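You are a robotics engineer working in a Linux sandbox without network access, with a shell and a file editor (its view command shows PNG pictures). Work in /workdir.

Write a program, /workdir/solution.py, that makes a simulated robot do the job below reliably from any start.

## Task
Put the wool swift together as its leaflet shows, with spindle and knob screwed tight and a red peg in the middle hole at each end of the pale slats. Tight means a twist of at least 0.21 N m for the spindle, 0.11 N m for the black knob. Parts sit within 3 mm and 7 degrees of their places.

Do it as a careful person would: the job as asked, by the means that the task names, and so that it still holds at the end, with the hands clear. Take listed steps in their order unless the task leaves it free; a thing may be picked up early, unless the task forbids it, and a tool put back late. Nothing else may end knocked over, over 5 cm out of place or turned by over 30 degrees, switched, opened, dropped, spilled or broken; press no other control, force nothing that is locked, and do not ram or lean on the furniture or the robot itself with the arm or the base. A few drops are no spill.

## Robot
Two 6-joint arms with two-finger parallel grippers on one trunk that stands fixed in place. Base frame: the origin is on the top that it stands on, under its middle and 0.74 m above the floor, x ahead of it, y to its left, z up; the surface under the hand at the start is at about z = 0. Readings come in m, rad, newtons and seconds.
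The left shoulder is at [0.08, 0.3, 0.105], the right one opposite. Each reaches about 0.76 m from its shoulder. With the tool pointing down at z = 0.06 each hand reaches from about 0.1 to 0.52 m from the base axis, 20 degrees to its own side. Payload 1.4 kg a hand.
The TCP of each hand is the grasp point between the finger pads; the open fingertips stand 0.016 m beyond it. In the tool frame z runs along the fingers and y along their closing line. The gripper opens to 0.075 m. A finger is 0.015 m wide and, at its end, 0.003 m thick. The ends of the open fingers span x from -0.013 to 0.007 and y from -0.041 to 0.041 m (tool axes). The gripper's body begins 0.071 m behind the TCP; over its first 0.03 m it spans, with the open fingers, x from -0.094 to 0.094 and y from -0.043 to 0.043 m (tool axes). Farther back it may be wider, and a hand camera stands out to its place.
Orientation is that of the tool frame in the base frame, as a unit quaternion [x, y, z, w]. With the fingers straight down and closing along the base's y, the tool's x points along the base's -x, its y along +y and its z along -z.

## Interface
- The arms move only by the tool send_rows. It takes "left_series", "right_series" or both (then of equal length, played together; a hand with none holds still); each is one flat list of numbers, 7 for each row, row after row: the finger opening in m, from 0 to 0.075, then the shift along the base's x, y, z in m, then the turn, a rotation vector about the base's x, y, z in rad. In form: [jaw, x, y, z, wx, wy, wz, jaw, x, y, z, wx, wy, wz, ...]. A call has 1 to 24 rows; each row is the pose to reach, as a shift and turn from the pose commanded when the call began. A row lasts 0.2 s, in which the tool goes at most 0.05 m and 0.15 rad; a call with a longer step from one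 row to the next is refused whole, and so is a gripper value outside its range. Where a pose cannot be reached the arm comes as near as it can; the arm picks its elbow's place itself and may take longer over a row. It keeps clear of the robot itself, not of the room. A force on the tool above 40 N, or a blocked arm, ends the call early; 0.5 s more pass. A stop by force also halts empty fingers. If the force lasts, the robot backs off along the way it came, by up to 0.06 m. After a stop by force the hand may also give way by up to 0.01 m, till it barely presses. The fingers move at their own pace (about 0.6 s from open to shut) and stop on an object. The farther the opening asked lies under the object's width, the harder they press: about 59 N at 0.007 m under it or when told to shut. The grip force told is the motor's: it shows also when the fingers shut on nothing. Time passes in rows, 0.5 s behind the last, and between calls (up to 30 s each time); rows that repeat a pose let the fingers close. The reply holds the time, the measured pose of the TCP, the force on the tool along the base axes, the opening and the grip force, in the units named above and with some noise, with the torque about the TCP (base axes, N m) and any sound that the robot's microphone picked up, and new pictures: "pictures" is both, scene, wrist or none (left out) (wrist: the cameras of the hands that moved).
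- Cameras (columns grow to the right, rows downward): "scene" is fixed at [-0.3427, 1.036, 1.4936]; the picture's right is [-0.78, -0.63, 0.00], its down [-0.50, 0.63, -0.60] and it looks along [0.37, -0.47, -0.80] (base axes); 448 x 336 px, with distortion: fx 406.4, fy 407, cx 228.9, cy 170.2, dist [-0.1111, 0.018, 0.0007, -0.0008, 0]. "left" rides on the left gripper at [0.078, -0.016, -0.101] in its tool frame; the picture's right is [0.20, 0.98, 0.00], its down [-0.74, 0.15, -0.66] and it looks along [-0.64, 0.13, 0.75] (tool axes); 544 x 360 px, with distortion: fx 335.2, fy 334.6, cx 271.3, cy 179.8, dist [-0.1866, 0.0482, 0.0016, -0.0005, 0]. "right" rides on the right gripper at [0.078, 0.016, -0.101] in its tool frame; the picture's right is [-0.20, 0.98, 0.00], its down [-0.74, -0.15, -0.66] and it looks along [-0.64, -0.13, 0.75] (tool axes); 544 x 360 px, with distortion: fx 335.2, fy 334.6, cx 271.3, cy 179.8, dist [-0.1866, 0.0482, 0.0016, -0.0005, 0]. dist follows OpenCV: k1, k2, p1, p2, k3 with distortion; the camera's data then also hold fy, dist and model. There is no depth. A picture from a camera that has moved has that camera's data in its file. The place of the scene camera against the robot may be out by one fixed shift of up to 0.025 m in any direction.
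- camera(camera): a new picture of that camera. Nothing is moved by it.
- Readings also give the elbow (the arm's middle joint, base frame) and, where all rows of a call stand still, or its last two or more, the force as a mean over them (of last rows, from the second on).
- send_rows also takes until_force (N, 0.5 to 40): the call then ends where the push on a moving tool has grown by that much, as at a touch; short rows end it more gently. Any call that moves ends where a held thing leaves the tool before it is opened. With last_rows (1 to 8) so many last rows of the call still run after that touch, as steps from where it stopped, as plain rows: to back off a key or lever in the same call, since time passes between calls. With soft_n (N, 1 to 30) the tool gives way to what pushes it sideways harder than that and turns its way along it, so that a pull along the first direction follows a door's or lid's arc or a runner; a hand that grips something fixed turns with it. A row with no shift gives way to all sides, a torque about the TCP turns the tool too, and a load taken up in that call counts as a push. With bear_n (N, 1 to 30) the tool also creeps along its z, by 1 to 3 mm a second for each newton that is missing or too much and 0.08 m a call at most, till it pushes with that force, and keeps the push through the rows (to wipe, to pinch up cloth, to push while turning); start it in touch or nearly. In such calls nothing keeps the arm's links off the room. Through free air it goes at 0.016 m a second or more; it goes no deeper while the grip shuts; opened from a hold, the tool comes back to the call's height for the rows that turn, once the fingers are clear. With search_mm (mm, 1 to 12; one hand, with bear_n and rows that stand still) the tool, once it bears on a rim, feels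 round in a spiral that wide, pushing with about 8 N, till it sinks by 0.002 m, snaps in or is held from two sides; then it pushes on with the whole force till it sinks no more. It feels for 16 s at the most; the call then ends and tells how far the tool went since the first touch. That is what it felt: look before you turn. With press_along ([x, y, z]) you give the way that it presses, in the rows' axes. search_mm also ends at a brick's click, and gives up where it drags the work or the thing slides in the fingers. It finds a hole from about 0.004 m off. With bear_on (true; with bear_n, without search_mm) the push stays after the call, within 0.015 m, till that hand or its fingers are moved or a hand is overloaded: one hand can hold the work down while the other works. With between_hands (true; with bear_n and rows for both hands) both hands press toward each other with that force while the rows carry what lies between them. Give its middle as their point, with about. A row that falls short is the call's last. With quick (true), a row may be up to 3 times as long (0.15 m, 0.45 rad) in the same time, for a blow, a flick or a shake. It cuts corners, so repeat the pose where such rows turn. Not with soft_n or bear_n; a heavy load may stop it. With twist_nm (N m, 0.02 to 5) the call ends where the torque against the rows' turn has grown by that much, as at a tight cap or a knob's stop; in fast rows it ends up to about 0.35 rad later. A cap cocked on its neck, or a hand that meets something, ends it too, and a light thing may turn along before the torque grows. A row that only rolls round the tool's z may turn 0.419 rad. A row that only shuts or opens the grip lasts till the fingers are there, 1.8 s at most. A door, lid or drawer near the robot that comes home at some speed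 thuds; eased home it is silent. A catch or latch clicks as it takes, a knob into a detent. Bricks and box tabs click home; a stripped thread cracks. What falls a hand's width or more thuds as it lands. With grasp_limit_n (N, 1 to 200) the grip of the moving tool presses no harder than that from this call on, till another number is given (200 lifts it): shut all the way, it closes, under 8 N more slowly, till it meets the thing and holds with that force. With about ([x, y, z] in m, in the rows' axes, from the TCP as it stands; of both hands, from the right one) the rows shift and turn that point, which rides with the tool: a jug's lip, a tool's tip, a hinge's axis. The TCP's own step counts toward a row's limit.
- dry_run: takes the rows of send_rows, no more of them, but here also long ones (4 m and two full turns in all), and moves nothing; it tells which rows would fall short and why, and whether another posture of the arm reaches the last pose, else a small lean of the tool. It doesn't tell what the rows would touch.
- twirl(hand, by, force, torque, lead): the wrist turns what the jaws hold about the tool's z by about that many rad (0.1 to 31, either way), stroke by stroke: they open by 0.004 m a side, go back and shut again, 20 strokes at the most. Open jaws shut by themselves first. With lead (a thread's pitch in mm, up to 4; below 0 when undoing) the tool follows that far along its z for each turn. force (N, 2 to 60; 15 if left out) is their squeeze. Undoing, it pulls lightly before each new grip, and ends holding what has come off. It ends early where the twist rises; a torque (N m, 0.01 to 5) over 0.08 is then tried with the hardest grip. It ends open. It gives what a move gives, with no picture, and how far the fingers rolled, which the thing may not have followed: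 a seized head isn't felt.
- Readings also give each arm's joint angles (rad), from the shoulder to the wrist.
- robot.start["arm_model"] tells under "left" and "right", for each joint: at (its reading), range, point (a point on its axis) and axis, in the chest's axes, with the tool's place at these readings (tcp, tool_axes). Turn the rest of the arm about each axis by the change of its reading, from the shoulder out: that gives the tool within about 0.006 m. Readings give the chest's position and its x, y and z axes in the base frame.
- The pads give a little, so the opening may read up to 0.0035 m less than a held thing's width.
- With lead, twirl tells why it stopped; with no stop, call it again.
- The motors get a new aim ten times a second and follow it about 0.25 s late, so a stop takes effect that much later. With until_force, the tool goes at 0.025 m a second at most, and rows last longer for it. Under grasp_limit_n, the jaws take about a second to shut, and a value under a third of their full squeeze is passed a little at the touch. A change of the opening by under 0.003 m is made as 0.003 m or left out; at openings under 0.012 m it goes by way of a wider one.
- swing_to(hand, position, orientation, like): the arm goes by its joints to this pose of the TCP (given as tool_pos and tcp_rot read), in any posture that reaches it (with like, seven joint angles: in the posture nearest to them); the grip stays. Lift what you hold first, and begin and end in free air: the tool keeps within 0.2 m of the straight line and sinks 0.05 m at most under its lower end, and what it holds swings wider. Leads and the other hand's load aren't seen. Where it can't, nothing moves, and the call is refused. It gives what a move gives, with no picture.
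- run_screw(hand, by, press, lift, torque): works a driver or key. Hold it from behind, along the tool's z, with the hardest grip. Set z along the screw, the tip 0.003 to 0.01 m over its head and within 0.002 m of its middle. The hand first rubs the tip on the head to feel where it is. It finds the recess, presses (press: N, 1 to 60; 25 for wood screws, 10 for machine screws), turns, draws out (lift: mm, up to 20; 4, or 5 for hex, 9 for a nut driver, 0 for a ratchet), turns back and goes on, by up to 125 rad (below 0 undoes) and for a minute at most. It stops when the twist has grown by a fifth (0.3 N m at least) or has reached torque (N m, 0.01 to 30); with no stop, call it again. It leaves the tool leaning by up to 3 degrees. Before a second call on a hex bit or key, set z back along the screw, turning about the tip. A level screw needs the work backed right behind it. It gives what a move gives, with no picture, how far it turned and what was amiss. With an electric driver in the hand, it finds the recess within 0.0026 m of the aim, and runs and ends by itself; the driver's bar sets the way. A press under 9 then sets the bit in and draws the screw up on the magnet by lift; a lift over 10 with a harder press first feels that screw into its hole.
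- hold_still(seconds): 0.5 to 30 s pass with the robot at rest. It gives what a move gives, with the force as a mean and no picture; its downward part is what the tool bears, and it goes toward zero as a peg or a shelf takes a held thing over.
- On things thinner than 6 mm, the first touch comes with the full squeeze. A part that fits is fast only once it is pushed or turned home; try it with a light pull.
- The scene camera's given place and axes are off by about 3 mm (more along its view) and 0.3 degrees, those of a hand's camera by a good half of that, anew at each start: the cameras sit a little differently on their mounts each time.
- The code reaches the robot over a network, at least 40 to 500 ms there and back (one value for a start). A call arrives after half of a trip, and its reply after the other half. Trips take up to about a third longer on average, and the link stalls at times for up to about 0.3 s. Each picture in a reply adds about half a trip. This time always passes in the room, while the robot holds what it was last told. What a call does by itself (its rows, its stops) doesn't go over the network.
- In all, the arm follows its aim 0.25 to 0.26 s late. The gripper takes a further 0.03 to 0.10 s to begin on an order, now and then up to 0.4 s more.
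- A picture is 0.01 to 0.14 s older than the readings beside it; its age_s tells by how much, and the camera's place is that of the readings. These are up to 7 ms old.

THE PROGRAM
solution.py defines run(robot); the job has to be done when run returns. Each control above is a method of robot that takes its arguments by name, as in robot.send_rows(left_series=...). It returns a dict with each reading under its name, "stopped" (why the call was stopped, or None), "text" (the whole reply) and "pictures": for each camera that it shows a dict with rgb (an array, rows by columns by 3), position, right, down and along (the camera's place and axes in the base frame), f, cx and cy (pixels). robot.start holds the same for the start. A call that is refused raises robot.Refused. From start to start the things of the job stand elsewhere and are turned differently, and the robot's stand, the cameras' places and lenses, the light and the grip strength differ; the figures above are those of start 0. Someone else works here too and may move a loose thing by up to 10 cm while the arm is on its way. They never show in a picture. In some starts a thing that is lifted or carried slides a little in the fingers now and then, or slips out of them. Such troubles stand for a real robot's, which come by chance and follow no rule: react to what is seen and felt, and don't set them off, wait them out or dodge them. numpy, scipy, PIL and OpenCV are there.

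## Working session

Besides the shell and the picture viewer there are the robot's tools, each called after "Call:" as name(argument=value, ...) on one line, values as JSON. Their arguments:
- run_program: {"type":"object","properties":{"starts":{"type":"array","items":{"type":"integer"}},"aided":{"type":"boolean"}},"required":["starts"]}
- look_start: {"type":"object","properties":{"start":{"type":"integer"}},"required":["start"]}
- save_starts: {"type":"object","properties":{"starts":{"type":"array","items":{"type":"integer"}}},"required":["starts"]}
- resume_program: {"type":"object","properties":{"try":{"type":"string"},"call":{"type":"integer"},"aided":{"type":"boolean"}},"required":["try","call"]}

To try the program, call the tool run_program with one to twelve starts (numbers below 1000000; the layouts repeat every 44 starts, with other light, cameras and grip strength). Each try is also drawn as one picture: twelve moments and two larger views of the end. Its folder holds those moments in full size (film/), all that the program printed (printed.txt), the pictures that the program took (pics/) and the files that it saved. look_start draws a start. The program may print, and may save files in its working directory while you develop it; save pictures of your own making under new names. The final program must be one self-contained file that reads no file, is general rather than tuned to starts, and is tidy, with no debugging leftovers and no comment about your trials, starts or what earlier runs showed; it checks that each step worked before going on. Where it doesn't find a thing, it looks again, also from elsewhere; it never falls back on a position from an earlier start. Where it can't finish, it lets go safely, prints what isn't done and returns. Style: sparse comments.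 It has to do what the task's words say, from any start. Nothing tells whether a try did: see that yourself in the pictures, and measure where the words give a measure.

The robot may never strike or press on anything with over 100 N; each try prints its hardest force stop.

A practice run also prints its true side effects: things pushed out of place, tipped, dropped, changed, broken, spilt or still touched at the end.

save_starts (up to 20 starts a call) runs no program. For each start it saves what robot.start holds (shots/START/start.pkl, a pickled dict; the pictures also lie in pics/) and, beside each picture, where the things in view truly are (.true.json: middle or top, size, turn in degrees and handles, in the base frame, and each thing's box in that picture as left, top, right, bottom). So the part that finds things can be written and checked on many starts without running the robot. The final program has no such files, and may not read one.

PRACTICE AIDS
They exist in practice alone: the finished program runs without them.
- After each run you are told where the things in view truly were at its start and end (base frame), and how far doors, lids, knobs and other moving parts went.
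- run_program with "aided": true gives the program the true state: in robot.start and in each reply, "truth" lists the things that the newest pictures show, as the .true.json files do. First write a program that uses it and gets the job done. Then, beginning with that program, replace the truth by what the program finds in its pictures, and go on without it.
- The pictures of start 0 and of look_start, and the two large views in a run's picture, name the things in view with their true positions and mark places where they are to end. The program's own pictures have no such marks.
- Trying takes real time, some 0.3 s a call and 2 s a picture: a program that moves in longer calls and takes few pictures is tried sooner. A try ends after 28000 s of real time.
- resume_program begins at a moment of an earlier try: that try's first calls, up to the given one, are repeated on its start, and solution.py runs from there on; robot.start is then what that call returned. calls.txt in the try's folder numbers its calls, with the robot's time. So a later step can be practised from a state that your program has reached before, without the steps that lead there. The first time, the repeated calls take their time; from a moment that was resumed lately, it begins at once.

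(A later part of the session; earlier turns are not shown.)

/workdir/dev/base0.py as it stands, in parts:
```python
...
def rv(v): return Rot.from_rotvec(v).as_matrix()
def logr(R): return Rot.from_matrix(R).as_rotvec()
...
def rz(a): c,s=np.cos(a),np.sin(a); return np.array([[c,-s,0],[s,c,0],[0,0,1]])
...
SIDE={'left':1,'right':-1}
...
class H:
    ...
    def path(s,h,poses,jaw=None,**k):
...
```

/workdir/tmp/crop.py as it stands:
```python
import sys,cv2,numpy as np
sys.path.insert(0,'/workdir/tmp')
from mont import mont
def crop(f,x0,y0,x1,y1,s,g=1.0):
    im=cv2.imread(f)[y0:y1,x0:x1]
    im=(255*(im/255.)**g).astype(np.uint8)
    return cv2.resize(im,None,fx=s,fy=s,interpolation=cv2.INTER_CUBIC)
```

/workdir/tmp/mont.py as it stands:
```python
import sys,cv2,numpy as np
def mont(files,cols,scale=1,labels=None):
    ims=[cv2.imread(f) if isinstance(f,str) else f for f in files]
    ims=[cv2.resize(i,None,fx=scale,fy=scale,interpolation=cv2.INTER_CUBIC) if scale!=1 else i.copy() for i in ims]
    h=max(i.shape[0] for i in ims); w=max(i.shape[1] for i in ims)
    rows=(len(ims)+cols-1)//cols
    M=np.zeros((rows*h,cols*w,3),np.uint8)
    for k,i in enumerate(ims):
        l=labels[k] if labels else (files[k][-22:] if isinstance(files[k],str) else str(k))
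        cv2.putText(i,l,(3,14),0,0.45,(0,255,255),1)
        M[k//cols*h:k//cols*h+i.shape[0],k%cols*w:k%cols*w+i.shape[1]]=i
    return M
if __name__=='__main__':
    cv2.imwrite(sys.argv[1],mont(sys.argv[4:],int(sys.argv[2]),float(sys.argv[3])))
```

```bash
cd /workdir; python3 - <<'E'
import sys; sys.path.insert(0,'/workdir/tmp'); sys.path.insert(0,'/workdir/dev')
from crop import *
import pickle
L=pickle.load(open('runs/007_start1/log.pkl','rb'))
P=[r['pictures']['left'] for n,k,r in L if n=='camera']
ims=[]
for p in (P[0],P[2],P[4]):
    im=(255*(p['rgb'][...,::-1]/255.)**0.55).astype(np.uint8)
    im=cv2.resize(im,None,fx=3,fy=3,interpolation=cv2.INTER_CUBIC)[300:]
    ims.append(im)
cv2.imwrite('tmp/a.png',np.vstack(ims[:3:2]))
E
```

```text
(no output)
```

View /workdir/tmp/a.png

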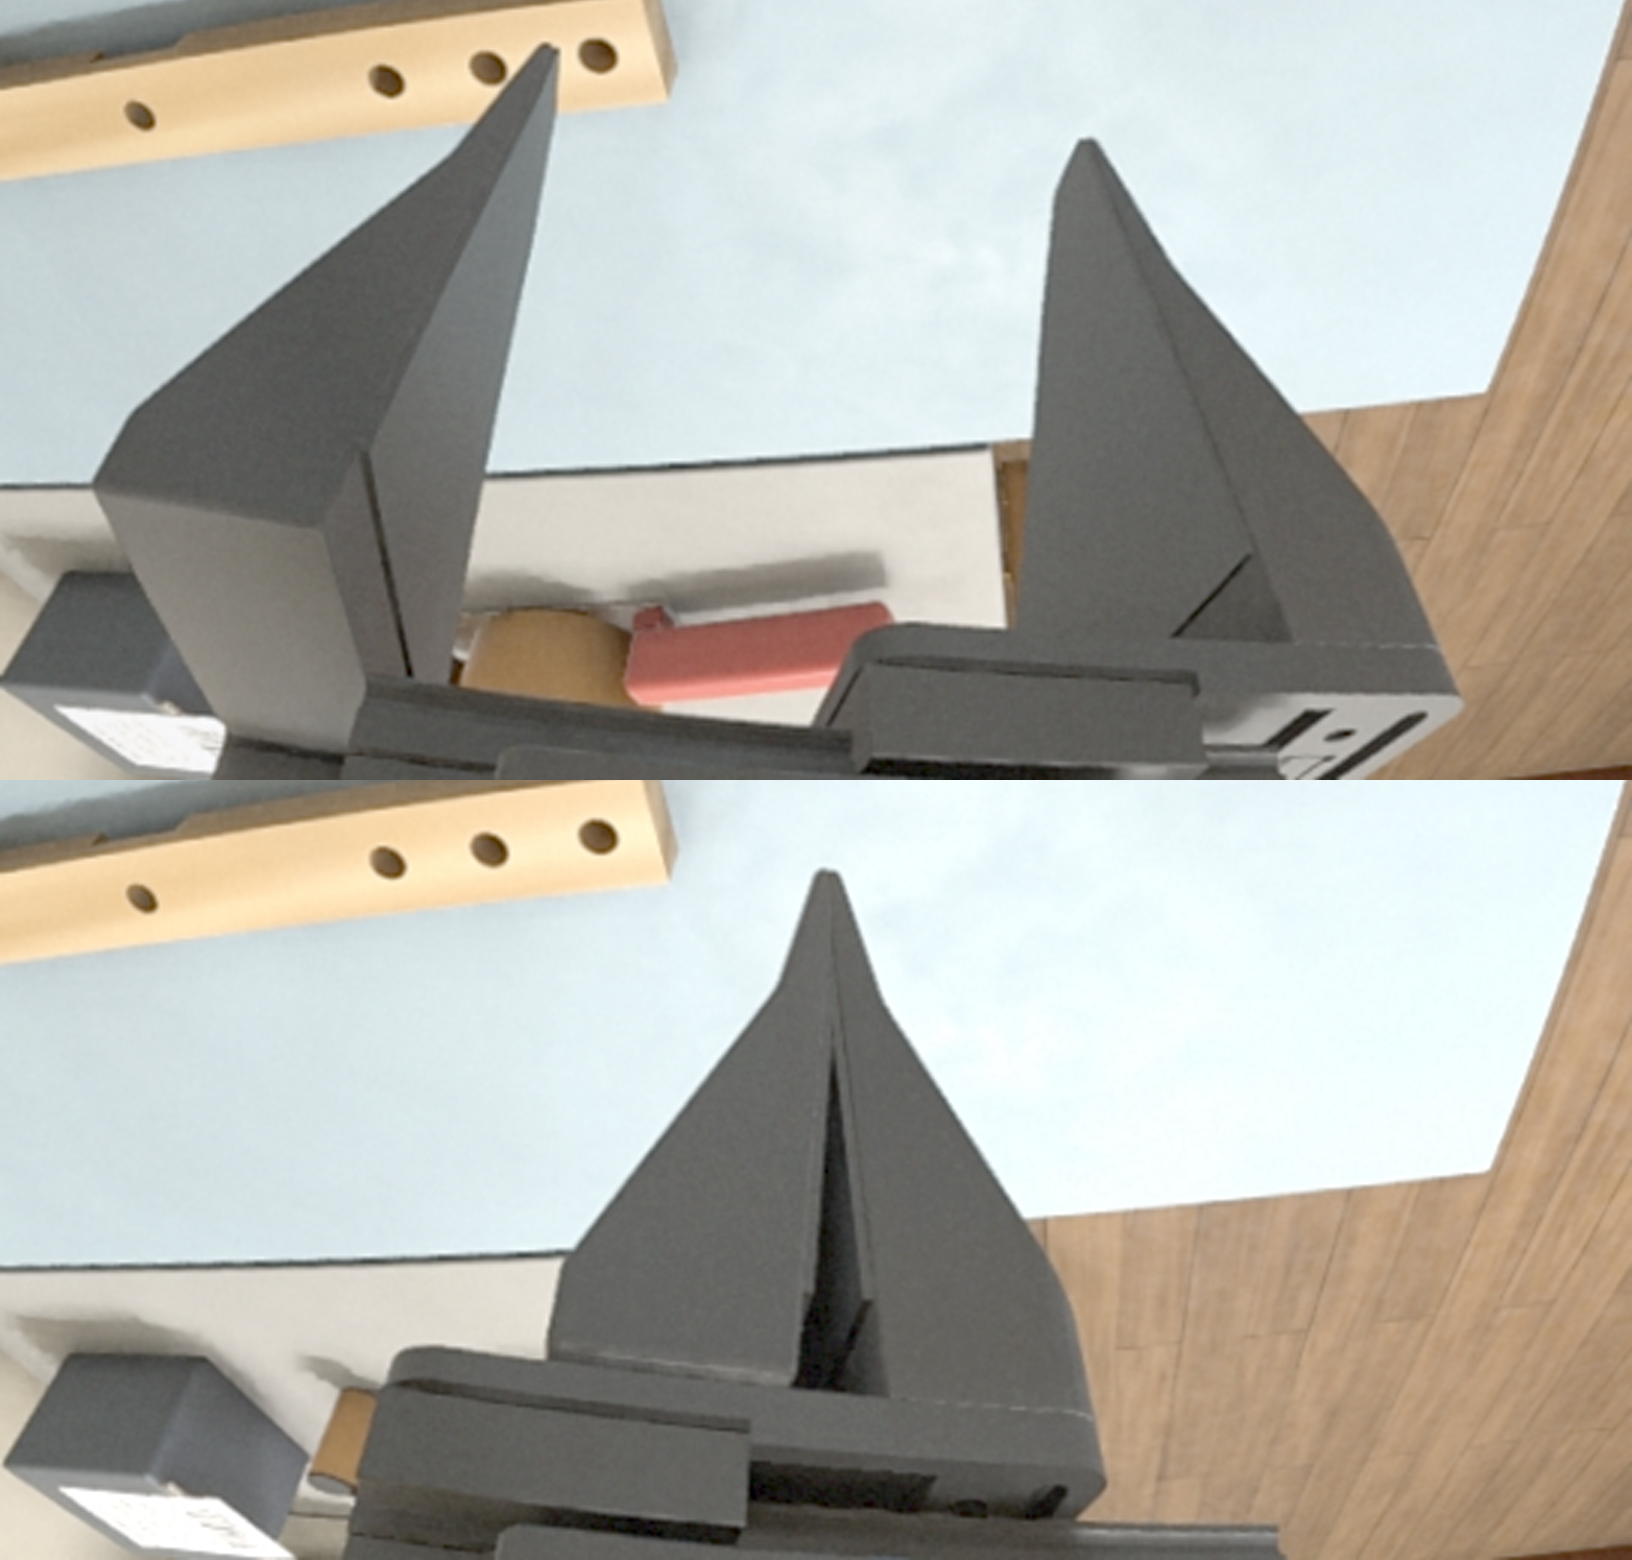

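```bash
cd /workdir; python3 - <<'E'
import sys; sys.path.insert(0,'/workdir/dev')
from base0 import *
L=pickle.load(open('runs/007_start1/log.pkl','rb'))
i=[i for i,(n,k,r) in enumerate(L) if n=='camera'][0]
c=L[i][2]['pictures']['left']; r=L[i-1][2]
R=Rot.from_quat(r['left_tcp_rot']).as_matrix(); cp=R.T@(c['position']-r['left_tool_pos']); CR=R.T@np.array([c['right'],c['down'],c['along']]).T
print(cp,CR)
K=np.array([[c['f'],0,c['cx']],[0,c['fy'],c['cy']],[0,0,1]])
def ray(u,v):
    x=cv2.undistortPointsIter(np.array([[[(u+.5)/3-.5,(v+300.5)/3-.5]]]),K,c['dist'],None,None,(3,50,1e-9))[0,0]; d=CR@[*x,1]; return d/np.linalg.norm(d)
def tri(a,b,s):
    A=np.zeros((3,3));B=np.zeros(3)
    for d,o in ((ray(*a),cp-[0,s*0.0375,0]),(ray(*b),cp)):
        M=np.eye(3)-np.outer(d,d); A+=M; B+=M@o
    return np.linalg.solve(A,B)*1000
for n,a,b in (('tip',(549,44),(822,91)),('k1',(450,155),(778,210)),('k2',(135,410),(565,490)),('in',(362,450),(805,515))): print('-',n,tri(a,b,-1))
for n,a,b in (('tip',(1088,140),(830,91)),('k1',(1172,265),(882,222)),('k2',(1368,500),(1050,478)),('in',(1248,555),(867,520)),('c',(1460,700),(1105,700)),('c2',(880,628),(400,572))): print('+',n,tri(a,b,1))
for n,a,s in (('far',(557,90),-1),('far',(500,400),-1),('far',(450,680),-1),('far',(1057,190),1),('far',(1030,450),1),('far',(1015,630),1),('near',(460,230),-1),('near',(1150,290),1),('near',(1295,640),1),('near',(412,675),-1)):
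    d=ray(*a); t=(s*0.0375-cp[1])/d[1]; print(n,(cp+t*d)*1000)
print(L[1][2]['truth'][:2] if 'truth' in L[1][2] else L[1][2].keys())
E
```

```text
[ 0.0783 -0.0162 -0.101 ] [[ 0.2038 -0.7382 -0.6431]
 [ 0.9789  0.1542  0.1333]
 [ 0.0008 -0.6567  0.7541]]
- tip [ 5.4393 -0.1559 16.071 ]
- k1 [  6.4047  -5.6153 -12.1101]
- k2 [  6.2096 -22.4917 -52.5424]
- in [  6.6365  -2.2043 -52.5674]
+ tip [ 6.6368  0.657  14.2143]
+ k1 [  6.0419   6.8019 -10.624 ]
+ k2 [  4.838   22.3242 -43.7583]
+ in [  6.402    3.2805 -52.353 ]
+ c [  5.1098  23.3613 -66.6238]
+ c2 [  6.6423 -33.5806 -62.7758]
far [ -6.9054 -37.5     23.7216]
far [-35.1145 -37.5    -12.3603]
far [-52.7988 -37.5    -45.8065]
far [-3.7636 37.5    15.3298]
far [-28.8227  37.5    -13.7639]
far [-43.1513  37.5    -34.6403]
near [ 10.4774 -37.5    -28.1567]
near [  9.1374  37.5    -19.2935]
near [ 13.0711  37.5    -64.8869]
near [-27.8223 -37.5    -56.3917]
[{'name': 'threaded base slat', 'centre': [0.298, 0.121, 0.009], 'size': [0.28, 0.034, 0.018], 'yaw': 72.0, 'tilt': 0, 'foot_top_z': [0.0, 0.018]}, {'name': 'dark cross slat', 'centre': [0.288, 0.393, 0.009], 'size': [0.28, 0.034, 0.018], 'yaw': 170.0, 'tilt': 180, 'foot_top_z': [0.0, 0.018]}]
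```

```bash
cd /workdir; cat > dev/vis0.py <<'E'
import numpy as np, cv2
from scipy.spatial import ConvexHull
from base0 import *
def pose(p=(0,0,0),R=np.eye(3)):
    T=np.eye(4); T[:3,:3]=R; T[:3,3]=p; return T
def inv(T): return pose(-T[:3,:3].T@T[:3,3],T[:3,:3].T)
def apply(T,P): return np.asarray(P)@T[:3,:3].T+T[:3,3]
def twist(v): return pose(v[:3],rv(v[3:]))
def untwist(T): return np.r_[T[:3,3],logr(T[:3,:3])]
X,Y,Z=np.eye(3)
def hull(P): 
    return np.unique(np.round(ConvexHull(P).equations,6),axis=0)
class Shape:
    def __init__(s): s.rows=[]; s.solids=[]
    def line(s,a,b,n1,n2,tag=0,crease=True,step=0.003):
        a,b=np.array(a,float),np.array(b,float); L=np.linalg.norm(b-a); n=max(1,round(L/step))
        for t in (np.arange(n)+.5)/n: s.rows.append([*(a+(b-a)*t),*((b-a)/L),*n1,*n2,crease,tag])
    def ring(s,x,z,r,up,tag,side=False,step=0.002):
        n=max(16,round(2*np.pi*r/step))
        for a in np.arange(n)*2*np.pi/n:
            u=np.array([np.cos(a),np.sin(a),0])
            s.rows.append([*(u*r+[x,0,z]),*np.cross(Z,u),*(Z*up),*(u if side else Z*up),1,tag])
    def done(s):
        A=np.array(s.rows); s.P,s.T,s.N1,s.N2=A[:,0:3],A[:,3:6],A[:,6:9],A[:,9:12]; s.crease=A[:,12]>0; s.tag=A[:,13].astype(int); return s
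def slat(L,up,holes,notch=0.0175,rh=0.005,rc=0.005):
    s=Shape(); h=L/2; w=0.017; H=0.018
    pr=[(-h,0),(h,0),(h,H),(notch,H),(notch,H/2),(-notch,H/2),(-notch,H),(-h,H)]
    if not up: pr=[(x,H-z) for x,z in pr[::-1]]
    pr=np.array([(x,0,z) for x,z in pr]); d=np.roll(pr,-1,0)-pr; N=np.cross(d,Y); N/=np.linalg.norm(N,axis=1)[:,None]
    N=-N if N[0]@(pr[0]-[0,0,H/2])<0 else N
    for i in range(8):
        for y in (-1,1): s.line(pr[i]+Y*w*y,pr[i]+d[i]+Y*w*y,N[i],Y*y,tag=1 if abs(pr[i][0])==notch and d[i][2] else 0)
        if abs(pr[i][2]-H/2)>1e-6: s.line(pr[i]-Y*w,pr[i]+Y*w,N[i-1],N[i],tag=1 if abs(pr[i][0])==notch else 0)
    s.ring(0,H/2 if up else H,rc,1,2)
    for k,x in enumerate(holes):
        for sg in (-1,1): s.ring(x*sg,H,rh,1,3+k)
    for x0,x1,z0,z1 in ((-h,-notch,0,H),(notch,h,0,H),(-notch,notch,*((0,H/2) if up else (H/2,H)))):
        s.solids.append(hull([(x,y,z) for x in (x0,x1) for y in (-w,w) for z in (z0,z1)]))
    return s.done()
def fingers(gap):
    out=[]
    for sg in (-1,1):
        for pts in ([(7,0,17),(-3,0,17),(7,3,17),(7,7.5,-11),(-29,0,-11),(7,0,-11),(-29,5,-11)],
                    [(7,7.5,-11),(-29,0,-11),(7,0,-11),(-29,5,-11),(7,24,-45),(7,25,-70),(7,0,-70),(-65,0,-62),(-65,15,-62),(-65,0,-70)]):
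            P=np.array(pts)/1000.; P[:,1]=sg*(P[:,1]+gap/2); out.append(hull(P))
    out.append(hull([(x,y,z) for x in (-0.09,0.008) for y in (-0.065,0.065) for z in (-0.061,-0.09)]))
    return out
def hidden(solids,eye,P,slack=0.0007):
    out=np.zeros(len(P),bool); D=P-eye; L=np.linalg.norm(D,axis=1)
    for E in solids:
        a=E[:,:3]@eye+E[:,3]; b=D@E[:,:3].T
        with np.errstate(divide='ignore',invalid='ignore'): t=-a/b
        t0=np.where(b<0,t,0).max(1); t1=np.where(b>=0,t,1).min(1)
        out|=(np.minimum(t1,1)-np.maximum(t0,0))*L>slack
    return out
def moved(solids,T):
    Ti=inv(T); return [E@Ti for E in solids]
class View:
    def __init__(s,c):
        s.rgb=c['rgb']; s.f=np.array([c['f'],c['fy']]); s.c=np.array([c['cx'],c['cy']]); s.k=np.array(c['dist'])
        u,_,vt=np.linalg.svd(np.array([c['right'],c['down'],c['along']]).T)
        s.T=pose(c['position'],u@vt); s.img=s.rgb.astype(np.float32); s.h,s.w=s.rgb.shape[:2]
    def px(s,P):
        z=np.maximum(P[...,2],1e-4); x=P[...,0]/z; y=P[...,1]/z; r=np.minimum(x*x+y*y,3); k=s.k
        g=1+r*(k[0]+r*(k[1]+r*k[4]))
        return np.stack([x*g+2*k[2]*x*y+k[3]*(r+2*x*x),y*g+k[2]*(r+2*y*y)+2*k[3]*x*y],-1)*s.f+s.c
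    def jac(s,P):
        u=s.px(P); return u,np.stack([(s.px(P+e*1e-6)-u)*1e6 for e in np.eye(3)],-1)
    def inside(s,u,m=3): return (u[...,0]>m)&(u[...,0]<s.w-1-m)&(u[...,1]>m)&(u[...,1]<s.h-1-m)
    def sample(s,im,u):
        return cv2.remap(im,u[...,0].astype(np.float32),u[...,1].astype(np.float32),cv2.INTER_CUBIC,borderMode=cv2.BORDER_REPLICATE)
def visible(v,sh,T,solids=()):
    eye=inv(T)[:3,3]; D=eye-sh.P; D/=np.linalg.norm(D,axis=1)[:,None]
    a=(D*sh.N1).sum(1); b=(D*sh.N2).sum(1)
    ok=np.where(sh.crease,(a>0.05)|(b>0.05),a*b<0); P=apply(T,sh.P)
    ok&=(P[:,2]>0.03)&v.inside(v.px(P))
    i=np.flatnonzero(ok)
    i=i[~hidden(sh.solids,eye,sh.P[i])]
    i=i[~hidden(solids,np.zeros(3),P[i],0)]
    return i,(a*b<0)[i]
def normals(v,sh,T,i):
    P=apply(T,sh.P[i]); u,J=v.jac(P); t=np.einsum('nij,nj->ni',J,sh.T[i]@T[:3,:3].T); t/=np.linalg.norm(t,axis=1)[:,None]+1e-9
    return P,u,J,np.c_[-t[:,1],t[:,0]]
def edges(v,u,n,rad):
    s=np.arange(-rad-1,rad+1.01,0.5); t=np.c_[n[:,1],-n[:,0]]
    pr=sum(v.sample(v.img,u[:,None]+n[:,None]*s[None,:,None]+t[:,None]*o) for o in (-1,0,1))/3
    g=np.linalg.norm(pr[:,2:]-pr[:,:-2],axis=2); s=s[1:-1]
    m=g[:,1:-1]; peak=(m>=g[:,:-2])&(m>g[:,2:])
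    k=np.argmax(peak*np.minimum(m,40+m*.1)*np.exp(-(s[1:-1]/rad)**2*.7),1)+1; r=np.arange(len(u))
    a,b,c=g[r,k-1],g[r,k],g[r,k+1]
    return s[k]+0.25*(a-c)/np.minimum(a-2*b+c,-1e-6),b*peak[r,k-1]
def fit(v,sh,T,solids=(),rads=(6,4,3,2,2,2),prior=(0.01,0.05)):
    T0=T; W=np.diag(np.repeat(1/np.array(prior)**2,3))
    for rad in rads:
        i,sil=visible(v,sh,T,solids)
        if len(i)<15: return None
        P,u,J,n=normals(v,sh,T,i); d,g=edges(v,u,n,rad)
        a=np.einsum('ni,nij->nj',n,J)@T[:3,:3]; A=np.c_[a,np.cross(sh.P[i],a)]
        w0=np.clip((g-4)/25,0,1); x=np.zeros(6); e0=untwist(inv(T0)@T)
        for c in (rad*1.5,rad,rad*.6,rad*.4,rad*.4):
            w=w0*np.clip(1-((d-A@x)/c)**2,0,1)**2
            Hs=A.T@(A*w[:,None])
            x=np.linalg.solve(Hs+W,A.T@(w*d)-W@e0)
        T=T@twist(x)
    r=d-A@x
    return dict(T=T,H=Hs,i=i,r=r,w=w,g=g,u=u,n=n,frac=w.sum()/len(i),rms=np.sqrt((w*r*r).sum()/w.sum()),A=A,sil=sil)
def coarse(v,sh,T,solids,R=40):
    im=cv2.GaussianBlur(v.img,(0,0),1.2); gx=cv2.Sobel(im,-1,1,0)/8; gy=cv2.Sobel(im,-1,0,1)/8
    maps=[]
    for a in np.arange(8)*np.pi/8:
        m=np.linalg.norm(gx*np.cos(a)+gy*np.sin(a),axis=2); o=np.linalg.norm(-gx*np.sin(a)+gy*np.cos(a),axis=2)
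        maps.append(np.pad(cv2.GaussianBlur(cv2.dilate(np.clip((m-o)/8,0,1).astype(np.float32),np.ones((3,3))),(0,0),1),R+1))
    best=(0,)
    for yaw in np.radians(np.arange(-6,6.1,1.5)):
      for sc in (0.96,1,1.04):
        T1=T@pose(R=rz(yaw)); T1[:3,3]*=sc; i,_=visible(v,sh,T1,solids); i=i[::2]
        if len(i)<15: continue
        P,u,J,n=normals(v,sh,T1,i); k=np.round(np.arctan2(n[:,1],n[:,0])/np.pi*8).astype(int)%8
        S=sum(maps[kk][y+1:y+2*R+2,x+1:x+2*R+2] for kk,(x,y) in zip(k,np.round(u).astype(int)))/len(i)
        y,x=np.unravel_index(S.argmax(),S.shape)
        if S.max()>best[0]:
            B=np.concatenate([J@np.array([np.cross(e,P) for e in np.eye(3)]).transpose(1,2,0)]).reshape(-1,3)
            w=np.linalg.lstsq(B,np.tile([x-R,y-R],len(P)),rcond=None)[0]
            best=(S.max(),pose(R=rv(w))@T1)
    return best
def draw(v,fits,scale=2):
    im=cv2.resize(v.rgb[...,::-1].copy(),None,fx=scale,fy=scale,interpolation=cv2.INTER_CUBIC)
    for f in fits:
        for u,w in zip(f['u'],f['w']): cv2.circle(im,tuple(np.round(((u+.5)*scale-.5)*8).astype(int)),6,(0,255,0) if w>.2 else (0,0,255),-1,cv2.LINE_AA,3)
    return im
E
cat > tmp/cal1.py <<'E'
import sys; sys.path[:0]=['/workdir/dev','/workdir/tmp']
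from vis0 import *
from mont import mont
import time
L=pickle.load(open(sys.argv[1]+'/log.pkl','rb'))
HO=(0.105,0.13,0.155)
SH={('threaded base slat',0):slat(0.28,True,(),rc=0.004),('dark cross slat',180):slat(0.28,False,(),rc=0.0045),('pale swift slat',0):slat(0.34,True,HO),('pale swift slat',180):slat(0.34,False,HO)}
truth={}
for n,k,r in L:
    for t in r.get('truth',[]): 
        if 'slat' in t['name']: truth[t['name'],t['tilt']]=pose([*t['centre'][:2],0],rz(np.radians(t['yaw'])))
out=[];ims=[]
for j,(n,k,r) in enumerate(L):
    for h in SIDE:
      if n=='send_rows' and h in r['pictures']:
        v=View(r['pictures'][h]); tool=pose(r[h+'_tool_pos'],Rot.from_quat(r[h+'_tcp_rot']).as_matrix())
        fs=moved(fingers(r[h+'_finger_gap']),inv(v.T)@tool); F={}; C=v.T
        order=sorted(truth,key=lambda k:-len(visible(v,SH[k],inv(v.T)@truth[k],fs)[0]))
        for key in order:
            T=inv(C)@truth[key]; so=fs+[s for k2 in truth if k2!=key for s in moved(SH[k2].solids,inv(C)@truth[k2])]
            if len(visible(v,SH[key],T,so)[0])<100: continue
            b=coarse(v,SH[key],T,so,R=15 if F else 40)
            f=fit(v,SH[key],b[1],so)
            if f and f['frac']>.35:
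                if not F: C=truth[key]@inv(f['T'])
                F[key]=f
        out.append((j,h,r,v.T,F)); ims.append(draw(v,F.values()))
        if F:
            E=C@inv(v.T); print(j,np.round(np.degrees(logr(E[:3,:3])),1),np.round((C[:3,3]-v.T[:3,3])*1000,1),[(round(f['frac'],2),round(f['rms'],2)) for f in F.values()])
pickle.dump((out,truth,SH),open(sys.argv[1]+'/fits.pkl','wb'))
cv2.imwrite('tmp/a.png',mont(ims[:6],2,0.8))
E
time python3 tmp/cal1.py runs/007_start1 | sed 's/np.float64//g' | head -40
```

```text
15 [-2.3 -2.9 -2.2] [-8.  -0.3 12.4] [((0.68), (0.15)), ((0.57), (0.19)), ((0.78), (0.09))]
16 [ 0.5 -3.4 -0.8] [-6.4  6.8 -3.5] [((0.66), (0.2)), ((0.69), (0.15)), ((0.6), (0.22)), ((0.76), (0.16))]
17 [ 0.9 -3.4 -0.6] [-6.5  5.6 -2.4] [((0.7), (0.18)), ((0.72), (0.17)), ((0.61), (0.24)), ((0.83), (0.21))]
18 [ 4.5 -3.5 -2. ] [ -4.2 -14.4   0.2] [((0.49), (0.15)), ((0.63), (0.13))]
19 [-1.2 -1.5 -2.1] [-6.7 -0.6  1.6] [((0.65), (0.16)), ((0.63), (0.13))]
20 [-1.9 -1.2  0.3] [6.2 2.  7.6] [((0.49), (0.22)), ((0.7), (0.14)), ((0.73), (0.1))]
21 [-2.  -1.9 -0.3] [-5.2  2.6  5.2] [((0.69), (0.17)), ((0.72), (0.16)), ((0.75), (0.13))]
22 [-1.4 -0.5 -0.6] [3.  1.5 1.6] [((0.77), (0.18))]
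23 [-1.7 -1.6 -1.3] [-3.9 -0.2  4.6] [((0.71), (0.15)), ((0.61), (0.17))]
24 [-1.9 -2.  -1.9] [-3.4 -4.7  7.7] [((0.6), (0.16)), ((0.73), (0.14))]
25 [-0.4 -2.4 -0.6] [-6.1  2.7 -2.2] [((0.78), (0.13)), ((0.51), (0.17))]
26 [-0.9 -2.9 -1. ] [-4.4  3.4 -1.9] [((0.59), (0.15)), ((0.59), (0.17)), ((0.55), (0.15))]
27 [-1.   0.9 -1.8] [-5.5 -0.2  4.6] [((0.77), (0.19))]
28 [-0.9 -0.6 -0.6] [-0.4  3.2  2.8] [((0.78), (0.14))]
29 [ 0.4 -1.6 -0.7] [-12.8   3.6  -7.6] [((0.53), (0.15)), ((0.55), (0.18))]
30 [-1.5 -2.6 -1.7] [-5.  -1.9  7.2] [((0.59), (0.16))]
31 [-0.   1.3 -1.3] [-9.2 -0.5  1.8] [((0.66), (0.26))]
32 [-0.8 -1.9 -0.5] [-5.3  2.9  1.1] [((0.59), (0.16)), ((0.56), (0.16)), ((0.67), (0.13))]
33 [-2.4 -0.6 -0.2] [ 6.2 -1.2  8.7] [((0.46), (0.25)), ((0.65), (0.16))]
34 [-2.5 -2.2 -1.5] [-2.7 -1.5  9.4] [((0.6), (0.18)), ((0.64), (0.17))]
35 [-1.3 -2.8 -0.3] [-6.8  4.3  0.1] [((0.66), (0.17)), ((0.72), (0.11)), ((0.71), (0.15))]
36 [-1.6 -2.5 -0.4] [-4.7  3.8 -0.2] [((0.62), (0.17)), ((0.57), (0.19)), ((0.75), (0.17)), ((0.93), (0.1))]
37 [-1.1 -0.9 -0.5] [-1.4  5.   2.8] [((0.71), (0.17))]
38 [-1.4  0.4 -1.7] [-4.9  2.2  5.1] [((0.79), (0.13))]
39 [ 0.1 -2.8 -0.1] [-6.8  0.8 -2.8] [((0.63), (0.16)), ((0.52), (0.14)), ((0.56), (0.2))]
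40 [-1.2  0.9 -2. ] [-4.7 -0.1  4. ] [((0.74), (0.22))]
41 [-0.   0.3 -1.1] [-0.6 -4.2  3.3] [((0.76), (0.16))]
42 [-2.4 -1.  -2.1] [-21.3  -6.5  11.8] [((0.77), (0.13)), ((0.78), (0.19)), ((0.83), (0.16))]
43 [-2.5 -1.  -1.9] [-7.4 -6.3 11.7] [((0.77), (0.16)), ((0.81), (0.13)), ((0.74), (0.16))]
44 [-2.4 -1.6 -1.3] [ -6.8 -10.1  19. ] [((0.64), (0.21)), ((0.68), (0.18)), ((0.72), (0.13))]
45 [-0.5 -2.8 -0.1] [-7.2  2.9 -3.8] [((0.76), (0.16)), ((0.74), (0.12)), ((0.59), (0.17))]
46 [-1.2 -0.3 -0.9] [1.2 0.8 0.6] [((0.69), (0.2))]
47 [-0.5 -2.8 -1. ] [-6.4  5.8 -3.4] [((0.76), (0.14)), ((0.72), (0.13)), ((0.64), (0.15))]
48 [-1.1 -2.4 -0.8] [-6.2  4.3  3.9] [((0.62), (0.14))]
49 [-1.3 -3.1 -0.8] [-6.9  4.9  3.4] [((0.6), (0.17)), ((0.64), (0.18))]
50 [-1.1  9.1 -1.2] [30.3 -3.3 -6.4] [((0.5), (0.21))]
51 [-0.9  0.4 -0.6] [-2.1  0.5 -1. ] [((0.69), (0.15))]
52 [-0.6 -2.  -0.7] [-1.3  1.4 -4.1] [((0.55), (0.18)), ((0.67), (0.16)), ((0.92), (0.11)), ((0.75), (0.11))]
53 [-2.5 -1.7 -0.6] [-1.4 -1.4 10.1] [((0.69), (0.18)), ((0.78), (0.09)), ((0.8), (0.12))]
54 [-0.3  0.8  0.1] [10.2  2.2  1.8] [((0.59), (0.23)), ((0.65), (0.19)), ((0.74), (0.15))]
real	0m34.884s
user	0m31.452s
sys	0m3.428s
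```

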